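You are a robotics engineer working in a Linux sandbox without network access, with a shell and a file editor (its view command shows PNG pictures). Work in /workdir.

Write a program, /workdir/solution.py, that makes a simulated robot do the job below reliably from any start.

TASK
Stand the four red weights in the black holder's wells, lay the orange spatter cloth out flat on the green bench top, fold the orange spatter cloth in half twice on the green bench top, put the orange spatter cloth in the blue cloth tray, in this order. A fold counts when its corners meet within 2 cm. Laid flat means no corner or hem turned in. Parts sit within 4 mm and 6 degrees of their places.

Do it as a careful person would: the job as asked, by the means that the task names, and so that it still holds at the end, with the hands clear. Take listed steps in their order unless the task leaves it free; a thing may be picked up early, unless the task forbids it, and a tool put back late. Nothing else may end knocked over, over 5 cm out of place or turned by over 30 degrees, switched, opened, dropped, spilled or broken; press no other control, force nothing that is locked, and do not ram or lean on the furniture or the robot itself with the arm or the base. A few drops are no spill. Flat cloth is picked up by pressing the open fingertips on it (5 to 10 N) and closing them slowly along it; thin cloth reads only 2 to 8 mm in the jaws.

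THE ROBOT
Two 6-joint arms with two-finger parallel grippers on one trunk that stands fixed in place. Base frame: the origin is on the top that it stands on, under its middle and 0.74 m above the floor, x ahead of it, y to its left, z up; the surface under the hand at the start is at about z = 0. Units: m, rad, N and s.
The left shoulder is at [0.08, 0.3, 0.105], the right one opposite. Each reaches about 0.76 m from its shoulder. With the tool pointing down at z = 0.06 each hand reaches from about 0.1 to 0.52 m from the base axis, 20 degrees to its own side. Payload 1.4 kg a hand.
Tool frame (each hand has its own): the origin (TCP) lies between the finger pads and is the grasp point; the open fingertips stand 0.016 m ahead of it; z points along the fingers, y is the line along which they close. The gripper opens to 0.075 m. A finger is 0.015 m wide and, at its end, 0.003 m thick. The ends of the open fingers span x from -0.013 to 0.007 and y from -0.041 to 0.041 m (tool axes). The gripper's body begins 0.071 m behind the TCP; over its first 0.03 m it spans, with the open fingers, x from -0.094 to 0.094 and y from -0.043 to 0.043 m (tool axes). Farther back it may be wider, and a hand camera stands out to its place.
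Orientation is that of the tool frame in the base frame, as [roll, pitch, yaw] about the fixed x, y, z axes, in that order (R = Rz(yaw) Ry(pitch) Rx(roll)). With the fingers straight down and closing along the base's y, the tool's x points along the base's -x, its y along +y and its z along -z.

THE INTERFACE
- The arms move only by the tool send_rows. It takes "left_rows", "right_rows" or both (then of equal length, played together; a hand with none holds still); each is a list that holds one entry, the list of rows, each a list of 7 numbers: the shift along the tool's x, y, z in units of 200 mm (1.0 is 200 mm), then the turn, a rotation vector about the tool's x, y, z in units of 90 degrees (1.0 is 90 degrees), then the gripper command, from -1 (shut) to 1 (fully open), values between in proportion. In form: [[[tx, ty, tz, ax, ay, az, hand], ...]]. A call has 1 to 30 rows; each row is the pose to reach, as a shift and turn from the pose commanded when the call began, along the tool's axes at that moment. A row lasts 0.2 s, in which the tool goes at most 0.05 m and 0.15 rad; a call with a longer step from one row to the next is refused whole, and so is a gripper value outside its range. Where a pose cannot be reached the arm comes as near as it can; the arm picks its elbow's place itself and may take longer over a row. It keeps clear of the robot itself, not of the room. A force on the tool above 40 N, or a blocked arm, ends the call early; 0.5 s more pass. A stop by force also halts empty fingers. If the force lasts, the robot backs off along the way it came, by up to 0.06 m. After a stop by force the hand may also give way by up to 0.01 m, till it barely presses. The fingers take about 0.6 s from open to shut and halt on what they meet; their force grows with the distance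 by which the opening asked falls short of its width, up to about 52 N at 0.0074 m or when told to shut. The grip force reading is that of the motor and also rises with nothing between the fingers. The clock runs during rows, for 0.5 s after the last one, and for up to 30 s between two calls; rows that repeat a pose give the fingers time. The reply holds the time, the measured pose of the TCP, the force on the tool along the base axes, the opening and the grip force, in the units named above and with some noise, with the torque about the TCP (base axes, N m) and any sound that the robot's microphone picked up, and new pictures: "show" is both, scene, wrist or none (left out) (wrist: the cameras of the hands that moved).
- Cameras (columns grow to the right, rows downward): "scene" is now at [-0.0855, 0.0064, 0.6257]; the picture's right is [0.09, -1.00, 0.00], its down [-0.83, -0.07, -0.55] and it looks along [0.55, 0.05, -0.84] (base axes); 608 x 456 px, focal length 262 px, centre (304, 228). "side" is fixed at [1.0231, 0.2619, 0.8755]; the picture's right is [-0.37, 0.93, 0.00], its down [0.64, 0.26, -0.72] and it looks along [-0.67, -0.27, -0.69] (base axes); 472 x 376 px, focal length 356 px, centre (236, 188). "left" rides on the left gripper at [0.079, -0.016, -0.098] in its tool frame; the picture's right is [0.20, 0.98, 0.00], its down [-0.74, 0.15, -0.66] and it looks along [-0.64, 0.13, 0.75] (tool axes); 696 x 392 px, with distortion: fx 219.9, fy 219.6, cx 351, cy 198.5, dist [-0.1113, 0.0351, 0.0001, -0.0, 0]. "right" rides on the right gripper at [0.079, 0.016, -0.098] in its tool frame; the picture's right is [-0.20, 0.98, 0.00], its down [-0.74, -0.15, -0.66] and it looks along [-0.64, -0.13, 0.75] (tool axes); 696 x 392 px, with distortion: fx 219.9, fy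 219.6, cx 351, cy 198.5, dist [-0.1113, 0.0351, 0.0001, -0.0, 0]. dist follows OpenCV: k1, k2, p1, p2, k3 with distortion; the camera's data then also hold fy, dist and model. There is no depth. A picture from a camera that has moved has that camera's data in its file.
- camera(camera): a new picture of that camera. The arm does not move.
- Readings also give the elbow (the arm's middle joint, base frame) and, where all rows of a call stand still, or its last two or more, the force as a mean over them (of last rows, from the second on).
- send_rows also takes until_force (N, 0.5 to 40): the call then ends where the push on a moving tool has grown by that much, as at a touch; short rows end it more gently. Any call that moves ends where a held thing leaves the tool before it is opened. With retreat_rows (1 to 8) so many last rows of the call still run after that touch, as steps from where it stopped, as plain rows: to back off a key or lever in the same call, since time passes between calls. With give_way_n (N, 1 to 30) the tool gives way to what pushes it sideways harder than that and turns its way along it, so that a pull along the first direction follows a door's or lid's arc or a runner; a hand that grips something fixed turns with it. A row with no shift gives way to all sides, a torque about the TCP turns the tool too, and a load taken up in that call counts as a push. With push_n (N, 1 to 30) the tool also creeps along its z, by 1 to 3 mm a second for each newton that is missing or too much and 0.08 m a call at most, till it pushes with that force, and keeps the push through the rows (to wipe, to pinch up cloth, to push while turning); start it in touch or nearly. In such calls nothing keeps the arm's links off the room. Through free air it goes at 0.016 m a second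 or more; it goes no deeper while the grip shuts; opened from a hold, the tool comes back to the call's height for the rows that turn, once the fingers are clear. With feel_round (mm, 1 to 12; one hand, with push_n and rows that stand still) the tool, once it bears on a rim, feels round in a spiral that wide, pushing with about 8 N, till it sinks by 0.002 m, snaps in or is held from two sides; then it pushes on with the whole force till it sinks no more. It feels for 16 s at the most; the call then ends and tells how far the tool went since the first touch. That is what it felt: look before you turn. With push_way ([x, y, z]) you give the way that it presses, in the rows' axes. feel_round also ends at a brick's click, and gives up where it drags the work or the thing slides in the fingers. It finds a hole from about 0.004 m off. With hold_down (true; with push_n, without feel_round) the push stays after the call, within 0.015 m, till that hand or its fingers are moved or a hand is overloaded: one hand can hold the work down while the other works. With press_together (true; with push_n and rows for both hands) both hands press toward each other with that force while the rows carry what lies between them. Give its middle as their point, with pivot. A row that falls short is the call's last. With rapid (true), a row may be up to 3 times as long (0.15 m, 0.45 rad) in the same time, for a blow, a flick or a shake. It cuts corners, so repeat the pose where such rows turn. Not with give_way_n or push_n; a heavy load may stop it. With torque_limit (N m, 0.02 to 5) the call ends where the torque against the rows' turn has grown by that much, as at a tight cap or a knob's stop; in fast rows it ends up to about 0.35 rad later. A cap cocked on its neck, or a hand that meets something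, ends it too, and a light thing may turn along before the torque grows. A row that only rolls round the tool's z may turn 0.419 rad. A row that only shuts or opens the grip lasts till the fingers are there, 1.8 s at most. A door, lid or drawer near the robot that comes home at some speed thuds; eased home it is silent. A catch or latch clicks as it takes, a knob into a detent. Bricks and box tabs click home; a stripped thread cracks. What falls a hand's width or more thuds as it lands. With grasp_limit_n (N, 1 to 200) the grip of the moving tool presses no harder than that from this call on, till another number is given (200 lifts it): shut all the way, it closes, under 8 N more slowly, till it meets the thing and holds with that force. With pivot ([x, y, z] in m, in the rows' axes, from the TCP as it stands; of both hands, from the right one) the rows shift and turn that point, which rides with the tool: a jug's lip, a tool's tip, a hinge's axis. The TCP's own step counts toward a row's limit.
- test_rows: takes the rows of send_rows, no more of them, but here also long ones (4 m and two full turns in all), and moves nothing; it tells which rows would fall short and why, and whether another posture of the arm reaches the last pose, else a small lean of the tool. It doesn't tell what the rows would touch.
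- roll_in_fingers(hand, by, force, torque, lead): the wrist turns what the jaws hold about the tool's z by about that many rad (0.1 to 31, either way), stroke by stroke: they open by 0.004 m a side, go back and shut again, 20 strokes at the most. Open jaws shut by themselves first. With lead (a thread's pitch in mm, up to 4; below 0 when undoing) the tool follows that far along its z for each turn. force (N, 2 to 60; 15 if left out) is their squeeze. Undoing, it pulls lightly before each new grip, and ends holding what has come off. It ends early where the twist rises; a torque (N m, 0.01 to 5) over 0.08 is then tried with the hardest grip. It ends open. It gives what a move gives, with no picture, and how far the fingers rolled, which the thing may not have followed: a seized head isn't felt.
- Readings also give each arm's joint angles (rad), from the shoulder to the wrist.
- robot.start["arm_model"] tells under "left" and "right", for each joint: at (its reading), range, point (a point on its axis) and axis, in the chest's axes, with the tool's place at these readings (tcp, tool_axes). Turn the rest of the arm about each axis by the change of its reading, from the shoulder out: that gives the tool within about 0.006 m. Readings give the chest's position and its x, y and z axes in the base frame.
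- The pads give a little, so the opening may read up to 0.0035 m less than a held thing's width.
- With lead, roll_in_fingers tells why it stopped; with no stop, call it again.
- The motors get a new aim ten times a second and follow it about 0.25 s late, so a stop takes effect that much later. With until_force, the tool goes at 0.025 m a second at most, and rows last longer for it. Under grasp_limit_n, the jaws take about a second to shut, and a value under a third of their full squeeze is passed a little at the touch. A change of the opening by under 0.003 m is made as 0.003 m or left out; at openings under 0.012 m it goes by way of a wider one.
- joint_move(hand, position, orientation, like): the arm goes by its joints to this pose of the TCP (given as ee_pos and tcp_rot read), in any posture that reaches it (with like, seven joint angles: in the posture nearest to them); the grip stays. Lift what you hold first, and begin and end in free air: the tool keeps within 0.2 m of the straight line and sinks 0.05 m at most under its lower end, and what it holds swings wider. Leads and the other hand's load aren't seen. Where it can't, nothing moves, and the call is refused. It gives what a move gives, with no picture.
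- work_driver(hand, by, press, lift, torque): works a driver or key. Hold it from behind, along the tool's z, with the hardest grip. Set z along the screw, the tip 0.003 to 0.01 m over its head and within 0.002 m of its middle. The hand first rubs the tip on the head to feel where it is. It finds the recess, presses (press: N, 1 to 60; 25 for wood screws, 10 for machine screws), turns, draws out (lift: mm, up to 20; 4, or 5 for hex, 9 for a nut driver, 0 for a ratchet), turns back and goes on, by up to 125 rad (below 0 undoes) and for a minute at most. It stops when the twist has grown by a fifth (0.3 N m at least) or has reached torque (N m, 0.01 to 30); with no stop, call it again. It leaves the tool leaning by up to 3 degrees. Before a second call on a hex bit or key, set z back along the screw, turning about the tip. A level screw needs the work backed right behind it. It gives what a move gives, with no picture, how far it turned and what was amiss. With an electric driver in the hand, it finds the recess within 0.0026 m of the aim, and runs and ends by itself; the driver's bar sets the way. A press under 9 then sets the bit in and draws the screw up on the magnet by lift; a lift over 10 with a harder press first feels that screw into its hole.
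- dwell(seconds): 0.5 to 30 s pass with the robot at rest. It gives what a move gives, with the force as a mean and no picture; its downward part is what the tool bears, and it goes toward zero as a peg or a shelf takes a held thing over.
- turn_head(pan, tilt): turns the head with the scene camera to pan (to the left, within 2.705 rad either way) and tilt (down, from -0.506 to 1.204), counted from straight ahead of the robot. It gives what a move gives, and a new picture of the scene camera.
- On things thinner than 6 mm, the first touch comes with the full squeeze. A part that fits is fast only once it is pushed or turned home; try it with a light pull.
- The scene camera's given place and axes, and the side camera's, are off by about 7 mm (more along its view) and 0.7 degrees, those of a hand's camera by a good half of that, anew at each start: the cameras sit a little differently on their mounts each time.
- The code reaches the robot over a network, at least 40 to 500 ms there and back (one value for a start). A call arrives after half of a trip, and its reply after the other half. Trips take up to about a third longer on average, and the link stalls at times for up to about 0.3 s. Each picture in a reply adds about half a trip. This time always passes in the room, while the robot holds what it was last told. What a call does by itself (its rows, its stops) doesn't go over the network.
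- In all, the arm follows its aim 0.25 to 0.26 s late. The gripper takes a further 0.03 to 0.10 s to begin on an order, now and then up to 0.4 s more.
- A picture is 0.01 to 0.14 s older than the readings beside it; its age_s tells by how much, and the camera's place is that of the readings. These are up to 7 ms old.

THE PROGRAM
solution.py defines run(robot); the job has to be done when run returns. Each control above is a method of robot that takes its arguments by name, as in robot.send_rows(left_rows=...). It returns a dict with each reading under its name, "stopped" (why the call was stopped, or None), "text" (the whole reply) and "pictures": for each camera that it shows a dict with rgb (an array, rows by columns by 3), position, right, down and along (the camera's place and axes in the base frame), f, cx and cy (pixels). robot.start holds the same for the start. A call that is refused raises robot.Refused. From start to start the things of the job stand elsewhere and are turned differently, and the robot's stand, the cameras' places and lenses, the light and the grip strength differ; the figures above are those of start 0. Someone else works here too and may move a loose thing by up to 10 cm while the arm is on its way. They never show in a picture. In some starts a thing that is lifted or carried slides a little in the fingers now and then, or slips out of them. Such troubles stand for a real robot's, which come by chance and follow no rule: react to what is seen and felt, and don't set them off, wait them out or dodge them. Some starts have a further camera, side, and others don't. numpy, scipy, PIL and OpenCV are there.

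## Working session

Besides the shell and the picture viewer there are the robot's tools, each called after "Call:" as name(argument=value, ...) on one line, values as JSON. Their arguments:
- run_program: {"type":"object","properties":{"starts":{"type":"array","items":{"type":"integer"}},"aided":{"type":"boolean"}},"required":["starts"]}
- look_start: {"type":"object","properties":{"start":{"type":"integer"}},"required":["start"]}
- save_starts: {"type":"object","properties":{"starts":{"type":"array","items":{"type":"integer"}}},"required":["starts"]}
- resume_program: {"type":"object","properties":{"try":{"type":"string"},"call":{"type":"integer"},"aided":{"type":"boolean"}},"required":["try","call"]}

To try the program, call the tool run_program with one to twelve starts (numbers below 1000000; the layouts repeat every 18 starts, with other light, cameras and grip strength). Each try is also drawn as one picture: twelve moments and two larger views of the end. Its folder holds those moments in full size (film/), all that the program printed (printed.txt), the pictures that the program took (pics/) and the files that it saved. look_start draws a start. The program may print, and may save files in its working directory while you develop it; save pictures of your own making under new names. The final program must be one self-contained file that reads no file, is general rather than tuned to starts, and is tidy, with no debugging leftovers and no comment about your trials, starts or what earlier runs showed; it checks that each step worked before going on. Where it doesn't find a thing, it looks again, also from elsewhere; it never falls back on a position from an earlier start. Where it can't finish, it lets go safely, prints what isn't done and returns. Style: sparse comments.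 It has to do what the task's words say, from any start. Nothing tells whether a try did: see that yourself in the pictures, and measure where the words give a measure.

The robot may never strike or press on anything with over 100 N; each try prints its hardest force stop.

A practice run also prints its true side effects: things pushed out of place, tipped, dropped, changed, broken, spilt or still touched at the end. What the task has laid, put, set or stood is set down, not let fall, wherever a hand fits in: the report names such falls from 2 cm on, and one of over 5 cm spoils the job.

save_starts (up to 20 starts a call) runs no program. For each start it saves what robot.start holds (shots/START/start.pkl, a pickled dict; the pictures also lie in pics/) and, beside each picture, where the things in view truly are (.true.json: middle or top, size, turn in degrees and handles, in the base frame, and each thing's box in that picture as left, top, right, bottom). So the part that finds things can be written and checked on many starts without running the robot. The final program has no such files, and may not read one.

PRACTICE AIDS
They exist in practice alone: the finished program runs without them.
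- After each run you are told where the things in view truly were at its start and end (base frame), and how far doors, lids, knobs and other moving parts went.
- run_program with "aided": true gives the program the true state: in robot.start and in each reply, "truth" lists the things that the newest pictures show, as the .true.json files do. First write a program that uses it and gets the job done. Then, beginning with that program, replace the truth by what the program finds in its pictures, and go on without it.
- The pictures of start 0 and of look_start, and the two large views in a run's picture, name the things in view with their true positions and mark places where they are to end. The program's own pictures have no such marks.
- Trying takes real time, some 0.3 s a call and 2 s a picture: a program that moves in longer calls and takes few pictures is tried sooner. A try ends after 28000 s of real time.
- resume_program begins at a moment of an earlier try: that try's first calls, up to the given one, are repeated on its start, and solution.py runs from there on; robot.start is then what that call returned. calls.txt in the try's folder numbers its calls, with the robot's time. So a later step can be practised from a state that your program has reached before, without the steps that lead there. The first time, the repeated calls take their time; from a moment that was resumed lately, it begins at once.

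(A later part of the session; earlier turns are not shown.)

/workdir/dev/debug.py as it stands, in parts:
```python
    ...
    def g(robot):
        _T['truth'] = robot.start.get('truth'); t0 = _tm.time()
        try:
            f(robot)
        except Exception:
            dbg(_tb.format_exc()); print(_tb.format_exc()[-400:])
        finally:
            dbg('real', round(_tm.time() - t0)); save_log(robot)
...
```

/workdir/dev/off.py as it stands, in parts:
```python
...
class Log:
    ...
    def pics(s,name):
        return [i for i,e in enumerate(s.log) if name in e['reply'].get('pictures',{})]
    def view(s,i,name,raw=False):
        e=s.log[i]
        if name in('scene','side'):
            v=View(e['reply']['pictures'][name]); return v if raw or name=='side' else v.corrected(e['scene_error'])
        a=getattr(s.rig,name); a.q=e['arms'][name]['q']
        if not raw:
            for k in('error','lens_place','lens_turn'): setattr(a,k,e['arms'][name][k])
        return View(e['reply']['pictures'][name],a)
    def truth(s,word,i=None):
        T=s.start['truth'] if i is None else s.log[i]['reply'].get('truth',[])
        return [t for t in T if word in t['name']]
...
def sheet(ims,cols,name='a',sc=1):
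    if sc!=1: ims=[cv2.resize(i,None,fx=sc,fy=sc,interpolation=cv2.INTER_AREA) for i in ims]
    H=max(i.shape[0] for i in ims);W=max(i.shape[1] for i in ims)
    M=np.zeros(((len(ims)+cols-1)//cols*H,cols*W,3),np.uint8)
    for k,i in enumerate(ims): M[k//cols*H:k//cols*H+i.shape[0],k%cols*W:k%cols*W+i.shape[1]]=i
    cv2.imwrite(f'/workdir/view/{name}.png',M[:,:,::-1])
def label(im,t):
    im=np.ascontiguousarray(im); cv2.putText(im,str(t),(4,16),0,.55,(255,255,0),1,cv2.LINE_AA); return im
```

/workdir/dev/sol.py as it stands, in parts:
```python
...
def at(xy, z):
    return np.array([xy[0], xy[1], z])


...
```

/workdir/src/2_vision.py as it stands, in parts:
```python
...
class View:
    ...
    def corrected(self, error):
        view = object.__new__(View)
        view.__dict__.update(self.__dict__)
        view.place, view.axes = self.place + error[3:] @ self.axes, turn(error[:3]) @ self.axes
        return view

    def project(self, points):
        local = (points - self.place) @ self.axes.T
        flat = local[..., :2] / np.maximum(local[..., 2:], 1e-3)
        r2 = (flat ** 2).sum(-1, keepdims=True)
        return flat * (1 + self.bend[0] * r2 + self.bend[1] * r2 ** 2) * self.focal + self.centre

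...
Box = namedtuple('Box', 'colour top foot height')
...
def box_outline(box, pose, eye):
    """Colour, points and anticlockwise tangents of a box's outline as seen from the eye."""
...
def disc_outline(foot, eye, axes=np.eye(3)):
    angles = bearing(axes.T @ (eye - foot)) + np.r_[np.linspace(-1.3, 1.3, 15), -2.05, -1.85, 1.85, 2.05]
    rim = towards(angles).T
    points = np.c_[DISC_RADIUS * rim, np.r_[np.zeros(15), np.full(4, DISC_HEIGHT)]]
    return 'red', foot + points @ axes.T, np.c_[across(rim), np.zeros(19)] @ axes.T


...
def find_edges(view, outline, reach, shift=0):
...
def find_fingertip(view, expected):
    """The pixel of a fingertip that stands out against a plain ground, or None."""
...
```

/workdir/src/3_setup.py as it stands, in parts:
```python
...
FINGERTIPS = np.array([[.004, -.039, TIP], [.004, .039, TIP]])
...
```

```bash
cd /workdir && cat dev/build.sh dev/debug.py dev/off.py dev/e_cal.py dev/mt.py; ls; ls runs; ls runs/006_start7 runs/006_start7/pics
```

```text
#!/bin/bash
cd /workdir; cat src/*.py > dev/sol.py
if [ -n "$1" ]; then cat src/*.py dev/debug.py "$@" > solution.py; else cat src/*.py > solution.py; fi
python3 -m py_compile solution.py && date


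# ================================================================ development only
import pickle as _pk, time as _tm, traceback as _tb
_LOG = []; _OUT = open('dbg.txt', 'w'); _T = {'t': 0., 'truth': None, 'n': 0}
np.set_printoptions(suppress=True, linewidth=200, precision=4)
def dbg(*a):
    print('[%d %.0f]' % (_T['n'], _T['t']), *a, file=_OUT, flush=True)
def truth(word):
    return [t for t in (_T['truth'] or []) if word in t['name']]
def tcloth():
    t = truth('spatter')
    return (np.array(t[0]['own_corners']), t[0]['lies_open']) if t else (None, None)
_call = Rig.call
def _logged(self, name, **kw):
    r = _call(self, name, **kw)
    _T['n'] += 1; _T['t'] = r.get('t', _T['t'])
    if r.get('truth'): _T['truth'] = r['truth']
    st = {a.name: dict(q=a.q, goal_q=a.goal_q, error=a.error, lens_place=a.lens_place, lens_turn=a.lens_turn, lag=a.lag, sag=a.sag, way=a.way, aim=a.aim, jaw=a.jaw, press=a.press) for a in self.arms}
    _LOG.append(dict(n=_T['n'], name=name, kw={k: v for k, v in kw.items() if not k.endswith('_rows')}, reply=r, arms=st, scene_error=self.scene_error, wall=_tm.time()))
    if r.get('stopped'): dbg('STOPPED', r['stopped'])
    txt = r.get('text', '')
    for line in txt.split('\n'):
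        if name != 'camera' and not line.startswith(('t:', 'left', 'right', 'chest', 'head', 'stopped')): dbg('TEXT', line)
    return r
Rig.call = _logged
def save_log(robot):
    _pk.dump(dict(start=robot.start, log=_LOG), open('log.pkl', 'wb'))
def guarded(f):
    def g(robot):
        _T['truth'] = robot.start.get('truth'); t0 = _tm.time()
        try:
            f(robot)
        except Exception:
            dbg(_tb.format_exc()); print(_tb.format_exc()[-400:])
        finally:
            dbg('real', round(_tm.time() - t0)); save_log(robot)
    return g
from sol import *
import sol,pickle,glob,os,sys
np.set_printoptions(suppress=True,linewidth=200,precision=4)
class Log:
    def __init__(s,d):
        L=pickle.load(open(d+'/log.pkl','rb')); s.start=L['start']; s.log=L['log']
        class R: start=L['start']
        s.rig=Rig(R)
    def pics(s,name):
        return [i for i,e in enumerate(s.log) if name in e['reply'].get('pictures',{})]
    def view(s,i,name,raw=False):
        e=s.log[i]
        if name in('scene','side'):
            v=View(e['reply']['pictures'][name]); return v if raw or name=='side' else v.corrected(e['scene_error'])
        a=getattr(s.rig,name); a.q=e['arms'][name]['q']
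        if not raw:
            for k in('error','lens_place','lens_turn'): setattr(a,k,e['arms'][name][k])
        return View(e['reply']['pictures'][name],a)
    def truth(s,word,i=None):
        T=s.start['truth'] if i is None else s.log[i]['reply'].get('truth',[])
        return [t for t in T if word in t['name']]
def draw(v,outs,sc=1,flip=None):
    im=cv2.resize(v.rgb,None,fx=sc,fy=sc,interpolation=cv2.INTER_CUBIC) if sc!=1 else v.rgb.copy()
    for o in outs:
        for u in v.project(o if isinstance(o,np.ndarray) else o[1]):
            if np.abs(u).max()<5000: cv2.circle(im,tuple(np.round((u+.5)*sc-.5).astype(int)),1,(255,255,0),-1)
    return im[::-1,::-1].copy() if (hasattr(v,'q') if flip is None else flip) else im
def sheet(ims,cols,name='a',sc=1):
    if sc!=1: ims=[cv2.resize(i,None,fx=sc,fy=sc,interpolation=cv2.INTER_AREA) for i in ims]
    H=max(i.shape[0] for i in ims);W=max(i.shape[1] for i in ims)
    M=np.zeros(((len(ims)+cols-1)//cols*H,cols*W,3),np.uint8)
    for k,i in enumerate(ims): M[k//cols*H:k//cols*H+i.shape[0],k%cols*W:k%cols*W+i.shape[1]]=i
    cv2.imwrite(f'/workdir/view/{name}.png',M[:,:,::-1])
def label(im,t):
    im=np.ascontiguousarray(im); cv2.putText(im,str(t),(4,16),0,.55,(255,255,0),1,cv2.LINE_AA); return im
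_f = fit_outlines
def fit_outlines(*a, **k):
    x, c = _f(*a, **k); dbg('fit', x, c); return x, c
@guarded
def run(robot):
    rig = Rig(robot); b = Bench(rig)
    b.calibrate()
    dbg(b.holder, b.tray, truth('blue'))
    for a in rig.arms: dbg(a.name, a.lens_place, np.degrees(a.error[:6]), a.error[6:])
    for xy, hd in (((.15, .14), -.9), ):
        plans = {a: rig.route(a, at((xy[0], xy[1] * a.side), .05), tool(hd * a.side)) for a in [rig.right]}
        rig.move(plans, rest=2)
        a = rig.right
        dbg('err', (a.pose[0] - a.goal[0]) * 1e3); rig.settle(a); dbg('err', (a.pose[0] - a.goal[0]) * 1e3)
        for f in (2, 5, 8):
            rig.go(a, Step(at(a.goal[0], TIP), press=f, pace=.012), rest=3); dbg('press', f, a.pose[0], a.force)
        rig.go(a, Step(at(a.goal[0], .05), press=0), rest=1); dbg('err', (a.pose[0] - a.goal[0]) * 1e3)
    rig.park(*rig.arms); b.survey()
import sys,cv2,numpy as np,os
# usage: mt.py out cols scale files...
out,cols,sc=sys.argv[1],int(sys.argv[2]),float(sys.argv[3])
ims=[]
for f in sys.argv[4:]:
    im=cv2.imread(f)
    if f.endswith(('left.png','right.png')): im=im[::-1,::-1].copy()
    im=cv2.resize(im,None,fx=sc,fy=sc,interpolation=cv2.INTER_CUBIC if sc>1 else cv2.INTER_AREA)
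    cv2.putText(im,os.path.basename(f)[:-4],(4,14),0,.5,(0,255,255),1)
    ims.append(im)
H=max(i.shape[0] for i in ims);W=max(i.shape[1] for i in ims)
rows=(len(ims)+cols-1)//cols
M=np.zeros((rows*H,cols*W,3),np.uint8)
for k,i in enumerate(ims): M[k//cols*H:k//cols*H+i.shape[0],k%cols*W:k%cols*W+i.shape[1]]=i
cv2.imwrite('view/'+out+'.png',M)
__pycache__
dev
pics
runs
shots
solution.py
src
start0
view
002_start5
003_start0
004_start0
005_start0
005_start4
005_start7
005_start9
006_start0
006_start1
006_start10
006_start14
006_start17
006_start3
006_start5
006_start7
runs/006_start7:
calls.txt
dbg.txt
film
film.png
log.pkl
pics
printed.txt
solution.py

runs/006_start7/pics:
000_left.json
000_left.png
000_right.json
000_right.png
000_scene.json
000_scene.png
000_side.json
000_side.png
005_scene.json
005_scene.png
006_left.json
006_left.png
007_right.json
007_right.png
008_left.json
008_left.png
008_right.json
008_right.png
010_left.json
010_left.png
010_right.json
010_right.png
011_left.json
011_left.png
011_right.json
011_right.png
012_left.json
012_left.png
012_right.json
012_right.png
025_scene.json
025_scene.png
```

```bash
cd /workdir && python3 dev/mt.py a 3 0.75 runs/006_start7/pics/005_scene.png runs/006_start7/pics/000_right.png runs/006_start7/pics/007_right.png runs/006_start7/pics/008_right.png runs/006_start7/pics/010_right.png runs/006_start7/pics/011_right.png runs/006_start7/pics/012_right.png runs/006_start7/pics/006_left.png runs/006_start7/pics/011_left.png; cat runs/006_start7/dbg.txt
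```

```text
[4 7] fit [-0.0174  0.005  -0.0017  0.007   0.0023  0.0049  0.3134 -0.313   0.0025  0.3251  0.3996 -0.1223] [77, 77, 56, 56]
[10 20] fit [-0.0045 -0.0468 -0.0017  0.0636  0.0264  0.03    0.0047  0.006   0.0063  0.3247  0.3991 -0.1239] [44, 38, 37, 60]
[10 20] fit [ 0.0168 -0.0613  0.0061  0.0914 -0.0066  0.0132 -0.0127 -0.0028  0.0139  0.3145 -0.3127  0.001 ] [33, 36, 18, 37]
[10 20] [ 0.3134 -0.313   0.0025] [ 0.3251  0.3996 -0.1223] [{'name': 'blue cloth tray', 'centre': [0.32, 0.396, 0.015], 'size': [0.28, 0.28, 0.03], 'yaw': 83.0, 'tilt': 0, 'foot_top_z': [0.0, 0.03]}]
[10 20] left [ 0.0697 -0.02   -0.097 ] [-0.2599 -2.6837 -0.0999  3.6416  1.5105  1.7164] [0.0047 0.006  0.0063]
[10 20] right [ 0.0726  0.0169 -0.0889] [ 0.9597 -3.5109  0.347   5.234  -0.3753  0.7569] [-0.0127 -0.0028  0.0139]
[11 26] err [-2.8689 -2.0018 -2.2034]
[13 28] err [ 0.8316 -0.2093 -0.3677]
[14 30] press 2 [ 0.1471 -0.1449  0.0233] [ 0.17  0.48 10.85]
[15 31] press 5 [ 0.1469 -0.1451  0.0229] [ 0.33  0.48 13.56]
[16 33] press 8 [ 0.1467 -0.1452  0.0228] [ 1.38  0.77 16.89]
[17 34] err [3.176  2.5258 3.7122]
[19 39] fit [ 0.3133 -0.3129 -0.0004] [78]
[19 39] fit [ 0.325   0.3997 -0.1235] [78]
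[19 39] real 56
```

View /workdir/view/a.png

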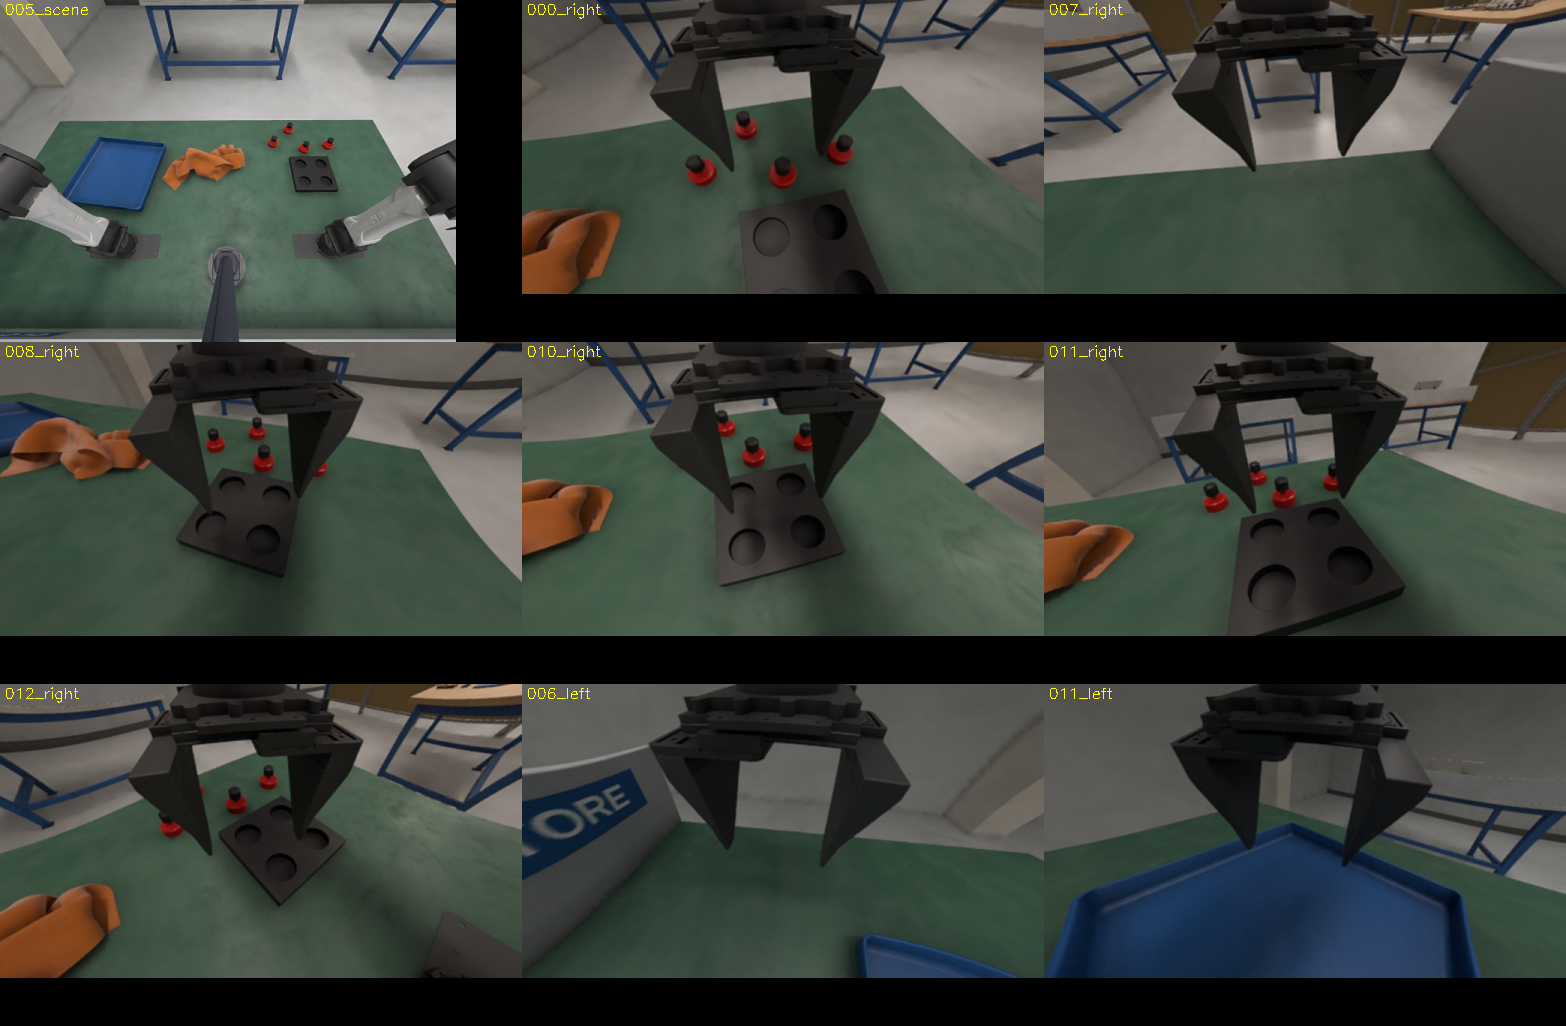

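```bash
cd /workdir/dev && cat > t1.py <<'E'
from off import *
ims=[]
for s in (0,1,3,5,7,10,14,17):
    L=Log(f'../runs/006_start{s}')
    for name in ('left','right'):
        idx=L.pics(name)[-5:]
        row=[];out=[]
        for i in idx:
            v=L.view(i,name,raw=True)
            tips=v.hand[0]+FINGERTIPS@v.hand[1].T
            e=v.project(tips)
            f=[find_fingertip(v,x) for x in e]
            out.append([None if p is None else tuple(np.round(p-x,1)) for p,x in zip(f,e)])
            if name=='right':
                im=cv2.resize(v.rgb[130:220,250:470],None,fx=1.4,fy=1.4,interpolation=cv2.INTER_CUBIC)
                im=np.clip(im*1.6,0,255).astype(np.uint8)
                for p,x in zip(f,e):
                    cv2.circle(im,tuple(np.round((x-[250,130]+.5)*1.4).astype(int)),1,(255,0,0),-1)
                    if p is not None: cv2.circle(im,tuple(np.round((p-[250,130]+.5)*1.4).astype(int)),1,(255,255,0),-1)
                ims.append(label(im,s))
        print(s,name,*[' | '+' '.join('--' if o[k] is None else '(%.1f %.1f)'%o[k] for o in out) for k in (0,1)])
sheet(ims,5)
E
python3 t1.py
```

```text
0 left  | -- (-1.4 -1.4) (-1.1 -2.4) (-1.1 -2.2) (-1.1 -2.4)  | -- (6.2 -0.5) (6.0 -0.3) (6.2 -0.5) --
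0 right  | -- (-8.9 -7.4) -- (-9.2 -7.2) (-8.7 -6.4)  | -- -- -- (-2.0 -8.1) (-1.9 -7.8)
1 left  | (-11.6 -8.2) (-11.8 -7.4) (-11.7 -7.4) (-11.7 -7.7) (-11.6 -7.7)  | -- (-3.3 -5.4) (-3.3 -5.6) (-3.3 -5.6) --
1 right  | (-0.5 5.9) -- -- -- --  | -- -- (-24.6 -11.8) -- (1.6 4.7)
3 left  | -- (-1.1 -5.1) (-0.9 -5.6) -- (-1.1 -5.8)  | (-4.9 -5.7) (-5.0 -5.9) (-5.1 -5.9) -- --
3 right  | -- (-3.2 3.0) -- (-3.4 3.0) (-3.3 3.5)  | -- -- (-6.7 3.6) -- --
5 left  | (-4.6 -4.8) (-4.9 -3.8) (-4.6 -4.6) (-4.6 -4.6) (-4.7 -5.1)  | (-1.9 -4.0) (-1.9 -4.0) (-1.9 -4.3) (-1.7 -4.3) (-2.0 -3.8)
5 right  | (-8.4 -1.6) -- -- (-8.3 -1.1) (-8.3 -0.8)  | (-3.7 -3.2) -- -- -- (-3.7 -3.4)
7 left  | (8.0 -10.5) (8.0 -9.5) (8.2 -10.2) (7.8 -9.7) (8.0 -10.2)  | -- (12.5 -8.2) (12.3 -8.2) (12.8 -8.4) --
7 right  | -- (7.6 2.4) -- -- (-23.8 -8.1)  | -- -- -- -- (3.3 3.4)
10 left  | -- (-7.8 -10.0) (-7.8 -10.0) (-8.0 -10.0) (-8.1 -10.5)  | -- (-1.1 -8.0) (-1.4 -7.7) (-1.1 -7.7) (-1.3 -7.7)
10 right  | (3.4 -4.6) (-24.5 14.1) -- -- --  | (8.5 -6.2) -- -- (-23.9 15.8) (8.4 -6.2)
14 left  | -- (4.6 -2.8) (5.0 -3.3) (4.4 -3.0) (4.7 -3.0)  | (2.2 -2.3) (2.4 -2.3) (2.2 -2.3) (2.2 -2.0) (2.1 -2.3)
14 right  | -- (2.6 -4.7) -- (2.3 -4.7) --  | (3.0 -5.1) -- (9.6 -10.3) -- --
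17 left  | (-3.7 0.6) (-3.8 1.6) (-3.7 0.8) (-3.9 1.3) (-3.8 0.6)  | (-1.5 1.0) (-1.6 1.2) (-1.6 1.0) (-1.5 1.2) --
17 right  | (-5.8 -1.4) (-5.6 -1.6) (-5.6 -1.1) -- --  | -- -- (-7.8 -1.6) -- (-7.9 -1.4)
```

View /workdir/view/a.png

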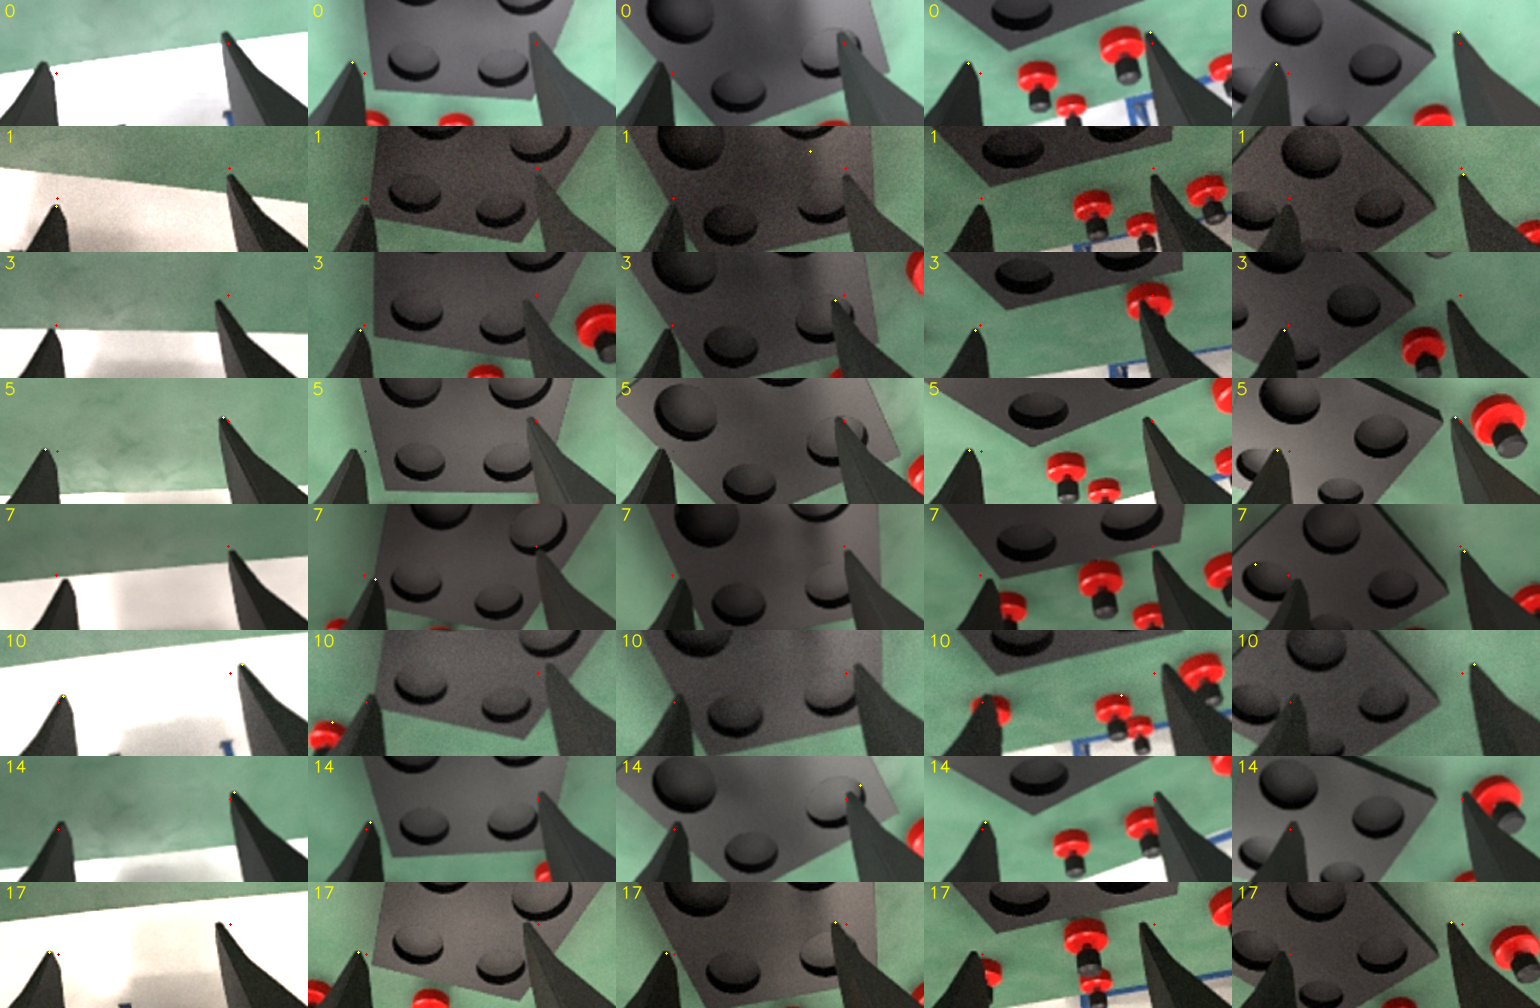

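```bash
cd /workdir/dev && cat > t2.py <<'E'
from off import *
S=(0,1,3,5,7,10,14,17)
D=[]
for s in S:
    L=Log(f'../runs/006_start{s}')
    i=L.pics('scene')[0]; v=L.view(i,'scene',raw=True)
    T=L.start['truth']; tray=L.truth('blue')[0]; bench=L.truth('bench')[0]
    W=[np.array(t['centre']) for t in T if 'weight' in t['name']]
    err=L.log[-1]['scene_error']
    yaw=np.radians((tray['yaw']+45)%90-45)
    D.append(dict(v=v,tray=at(tray['centre'],yaw),holder=np.array([.31,bench['centre'][1]-.36,0]),W=W,err=err,bench=bench,bases=[a.base for a in L.rig.arms]))
print(D[0]['bench'],D[0]['bases'])
def outl(d,g,e):
    v=d['v'].corrected(e)
    H=Box('black',np.array([g[0]]*2),np.array([g[0]]*2),g[1]); T=Box('blue',np.array([g[2]]*2),np.array([g[3]]*2),g[4]); P=Box('grey',g[5:7],g[5:7],.002)
    o=[box_outline(H,d['holder'],d['v'].place),box_outline(T,d['tray'],d['v'].place)]
    o+=[box_outline(P,at(b+[g[7],g[8]*np.sign(b[1])],0),d['v'].place) for b in d['bases']]
    o+=[disc_outline(at(w,0),d['v'].place) for w in d['W']]
    # far edge of the bench
    b=d['bench']; y=np.linspace(-.6,.6,40)+b['centre'][1]
    o.append(('grey',np.c_[np.full(40,b['centre'][0]+.36+g[9]),y,np.zeros(40)],np.tile([0,-1.,0],(40,1))))
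    return v,o
g0=np.array([.144,.016,.28,.276,.029,.072,.2,0,0,0,0,0,0,0.])
x=np.r_[g0,np.concatenate([d['err'] for d in D])]
n=len(g0)
for reach in (4,2,2):
    F=[]
    for k,d in enumerate(D):
        v,o=outl(d,x[:n],x[n+6*k:n+6+6*k]); F.append([find_edges(v,a,reach) for a in o])
    def res(x,sep=False):
        R=[]
        for k,d in enumerate(D):
            v,o=outl(d,x[:n],x[n+6*k:n+6+6*k])
            R.append([((v.project(a[1])-p)*nr).sum(1)[g]+x[10+{'black':0,'blue':1,'grey':2,'red':3}[a[0]]] for a,(p,nr,g) in zip(o,F[k])])
        if sep: return R
        return np.r_[np.concatenate([np.concatenate(r) for r in R]),(x[:n]-g0)/np.r_[[.01]*10,[.02]*3,3]*.3]
    x=least_squares(res,x,loss='cauchy',f_scale=.4,x_scale=np.r_[[.001]*10,[.3]*4,[.002]*(6*len(D))]).x
    print(x[:n])
for k,r in enumerate(res(x,True)): print(S[k],x[n+6*k:n+6+6*k],D[k]['err'],[(len(a),round(float(np.median(np.abs(a))),2)) for a in r if len(a)])
E
python3 t2.py
```

```text
Traceback (most recent call last):
  File "/workdir/dev/t2.py", line 11, in <module>
    D.append(dict(v=v,tray=at(tray['centre'],yaw),holder=np.array([.31,bench['centre'][1]-.36,0]),W=W,err=err,bench=bench,bases=[a.base for a in L.rig.arms]))
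                                                                       ~~~~~^^^^^^^^^^
KeyError: 'centre'
```

```bash
cd /workdir/dev && python3 -c "
from off import *
L=Log('../runs/006_start7'); print(L.truth('bench'))" && sed -i "s/bench=L.truth('bench')\[0\]/bench=L.truth('bench')[0]; bench['centre']=bench.get('top',bench.get('middle'))/" t2.py && python3 t2.py
```

```text
[{'name': 'green bench top', 'top': [0.235, 0.05, 0.0], 'size': [1.38, 0.72], 'yaw': 90.0}]
{'name': 'green bench top', 'top': [0.235, 0.0, 0.0], 'size': [1.38, 0.72], 'yaw': 90.0, 'centre': [0.235, 0.0, 0.0]} [array([0.0599, 0.3002]), array([ 0.0599, -0.2998])]
[ 0.1484  0.0161  0.2816  0.2736  0.0262  0.0674  0.1955 -0.0008 -0.0007  0.0019 -0.9503 -0.0031  0.6147 -0.5649]
[ 0.1487  0.0152  0.2809  0.274   0.026   0.0673  0.1956 -0.0009 -0.0008  0.0013 -0.9224 -0.0029  0.6285 -0.463 ]
[ 0.1488  0.0153  0.281   0.274   0.0259  0.0672  0.1956 -0.0009 -0.0008  0.0013 -0.9531 -0.0033  0.6375 -0.4607]
0 [-0.0021 -0.005   0.0157 -0.0014  0.0014  0.0027] [-0.0087 -0.0006  0.0136  0.0021  0.0047 -0.0003] [(80, 0.15), (68, 0.1), (56, 0.16), (56, 0.18), (19, 0.29), (19, 0.27), (19, 0.24), (19, 0.37), (38, 0.12)]
1 [ 0.0161 -0.0007  0.0032  0.0018  0.0027  0.0134] [ 0.0051 -0.0006  0.0026  0.0022  0.0081  0.0092] [(80, 0.13), (59, 0.13), (56, 0.18), (55, 0.18), (19, 0.19), (19, 0.3), (19, 0.21), (19, 0.16), (39, 0.09)]
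3 [-0.0047 -0.0116  0.0135 -0.0054 -0.0058  0.0123] [-0.0133 -0.0083  0.0119 -0.0027 -0.0009  0.01  ] [(28, 0.09), (74, 0.1), (54, 0.11), (55, 0.12), (19, 0.39), (19, 0.28), (19, 0.31), (19, 0.24), (40, 0.13)]
5 [-0.0019 -0.0026  0.0016 -0.0037 -0.0052  0.0045] [-0.0107  0.0007 -0.0004 -0.001  -0.0004  0.0022] [(80, 0.12), (80, 0.07), (54, 0.11), (54, 0.14), (19, 0.25), (19, 0.24), (19, 0.3), (19, 0.22), (39, 0.14)]
7 [-0.0037  0.0052 -0.0015  0.007  -0.0044  0.0102] [-0.0174  0.005  -0.0017  0.007   0.0023  0.0049] [(77, 0.2), (76, 0.14), (55, 0.16), (56, 0.13), (19, 0.33), (19, 0.17), (19, 0.14), (19, 0.21), (40, 0.17)]
10 [ 0.002   0.0056 -0.012   0.0021  0.0005 -0.0063] [-0.0161  0.0019 -0.0104 -0.0008  0.0102 -0.0124] [(80, 0.17), (50, 0.1), (55, 0.15), (55, 0.15), (19, 0.16), (19, 0.11), (19, 0.32), (19, 0.22), (38, 0.11)]
14 [ 0.0119 -0.0091 -0.0078  0.0031  0.0007 -0.0028] [ 0.0022 -0.0099 -0.0077  0.0025  0.0057 -0.006 ] [(80, 0.15), (80, 0.12), (56, 0.16), (56, 0.15), (19, 0.11), (19, 0.18), (19, 0.23), (19, 0.21), (40, 0.12)]
17 [-0.0005  0.0098  0.0194  0.0007  0.0038 -0.0147] [-0.0122  0.0074  0.0202 -0.0011  0.0097 -0.0191] [(77, 0.24), (77, 0.13), (46, 0.17), (53, 0.16), (19, 0.21), (19, 0.41), (19, 0.15), (19, 0.46), (38, 0.13)]
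```

```bash
cd /workdir/dev && sed -i 's/\[.02\]\*3,3\]/[.0002]*3,3]/' t2.py && python3 t2.py | cut -c1-200
```

```text
{'name': 'green bench top', 'top': [0.235, 0.0, 0.0], 'size': [1.38, 0.72], 'yaw': 90.0, 'centre': [0.235, 0.0, 0.0]} [array([0.0599, 0.3002]), array([ 0.0599, -0.2998])]
[ 0.1428  0.0155  0.2818  0.2736  0.0261  0.0701  0.1983 -0.0007 -0.0008 -0.0009 -0.     -0.      0.     -0.5698]
[ 0.1433  0.0147  0.2811  0.274   0.0259  0.07    0.1982 -0.0008 -0.001  -0.0015 -0.     -0.      0.     -0.4716]
[ 0.1433  0.0146  0.2812  0.274   0.0259  0.07    0.1982 -0.0008 -0.001  -0.0015 -0.     -0.      0.     -0.474 ]
0 [-0.003  -0.0047  0.0157 -0.0012  0.0021  0.003 ] [-0.0087 -0.0006  0.0136  0.0021  0.0047 -0.0003] [(80, 0.17), (68, 0.1), (56, 0.19), (56, 0.19), (19, 0.27), (19, 0.24), (19, 0.26), (19, 0.36), (3
1 [ 0.015  -0.0005  0.0033  0.0019  0.0034  0.0135] [ 0.0051 -0.0006  0.0026  0.0022  0.0081  0.0092] [(80, 0.12), (59, 0.15), (56, 0.2), (55, 0.14), (19, 0.14), (19, 0.3), (19, 0.25), (19, 0.16), (39
3 [-0.0053 -0.0112  0.0134 -0.0051 -0.0053  0.0126] [-0.0133 -0.0083  0.0119 -0.0027 -0.0009  0.01  ] [(28, 0.33), (74, 0.13), (55, 0.12), (55, 0.12), (19, 0.34), (19, 0.35), (19, 0.36), (19, 0.33), (
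5 [-0.0028 -0.0022  0.0016 -0.0034 -0.0045  0.0048] [-0.0107  0.0007 -0.0004 -0.001  -0.0004  0.0022] [(80, 0.23), (80, 0.07), (55, 0.12), (54, 0.11), (19, 0.19), (19, 0.27), (19, 0.3), (19, 0.28), (3
7 [-0.0047  0.0053 -0.0015  0.0071 -0.0037  0.0104] [-0.0174  0.005  -0.0017  0.007   0.0023  0.0049] [(78, 0.15), (76, 0.15), (56, 0.14), (56, 0.14), (19, 0.32), (19, 0.22), (19, 0.15), (19, 0.19), (
10 [ 0.0008  0.0054 -0.0119  0.0018  0.0013 -0.0062] [-0.0161  0.0019 -0.0104 -0.0008  0.0102 -0.0124] [(80, 0.24), (50, 0.09), (55, 0.1), (55, 0.18), (19, 0.17), (19, 0.11), (19, 0.34), (19, 0.2), (3
14 [ 0.0104 -0.0092 -0.0078  0.003   0.0018 -0.0027] [ 0.0022 -0.0099 -0.0077  0.0025  0.0057 -0.006 ] [(80, 0.06), (80, 0.11), (56, 0.13), (56, 0.19), (19, 0.13), (19, 0.21), (19, 0.24), (19, 0.23), 
17 [-0.0016  0.0099  0.0194  0.0007  0.0046 -0.0144] [-0.0122  0.0074  0.0202 -0.0011  0.0097 -0.0191] [(78, 0.26), (77, 0.13), (46, 0.18), (53, 0.16), (19, 0.21), (19, 0.43), (19, 0.19), (19, 0.45), 
```

```bash
cd /workdir && head -3 runs/006_start3/dbg.txt; tail -3 runs/006_start3/dbg.txt; cat runs/006_start3/printed.txt | head -20; cd dev; python3 -c "
from off import *
L=Log('../runs/006_start3'); print(L.truth('bench'))"
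```

```text
[4 8] fit [-0.0133 -0.0083  0.0119 -0.0027 -0.0009  0.01    0.2606 -0.3605 -0.0036  0.3246  0.401   0.1926] [80, 74, 54, 54]
[10 24] fit [-0.0078 -0.0131 -0.0016 -0.0659 -0.0154 -0.0281  0.001   0.0003  0.0041  0.3245  0.401   0.1916] [37, 47, 48, 55]
[10 24] fit [ 0.003  -0.0405  0.0101  0.0419  0.0079 -0.1297 -0.0041 -0.0015  0.0068  0.2609 -0.3603 -0.004 ] [54, 50, 57, 20]
[18 44] fit [ 0.2607 -0.3604 -0.0033] [80]
[18 44] fit [0.3247 0.4011 0.1924] [75]
[18 44] real 62
[{'name': 'green bench top', 'top': [0.185, 0.0, 0.0], 'size': [1.38, 0.72], 'yaw': 90.0}]
```

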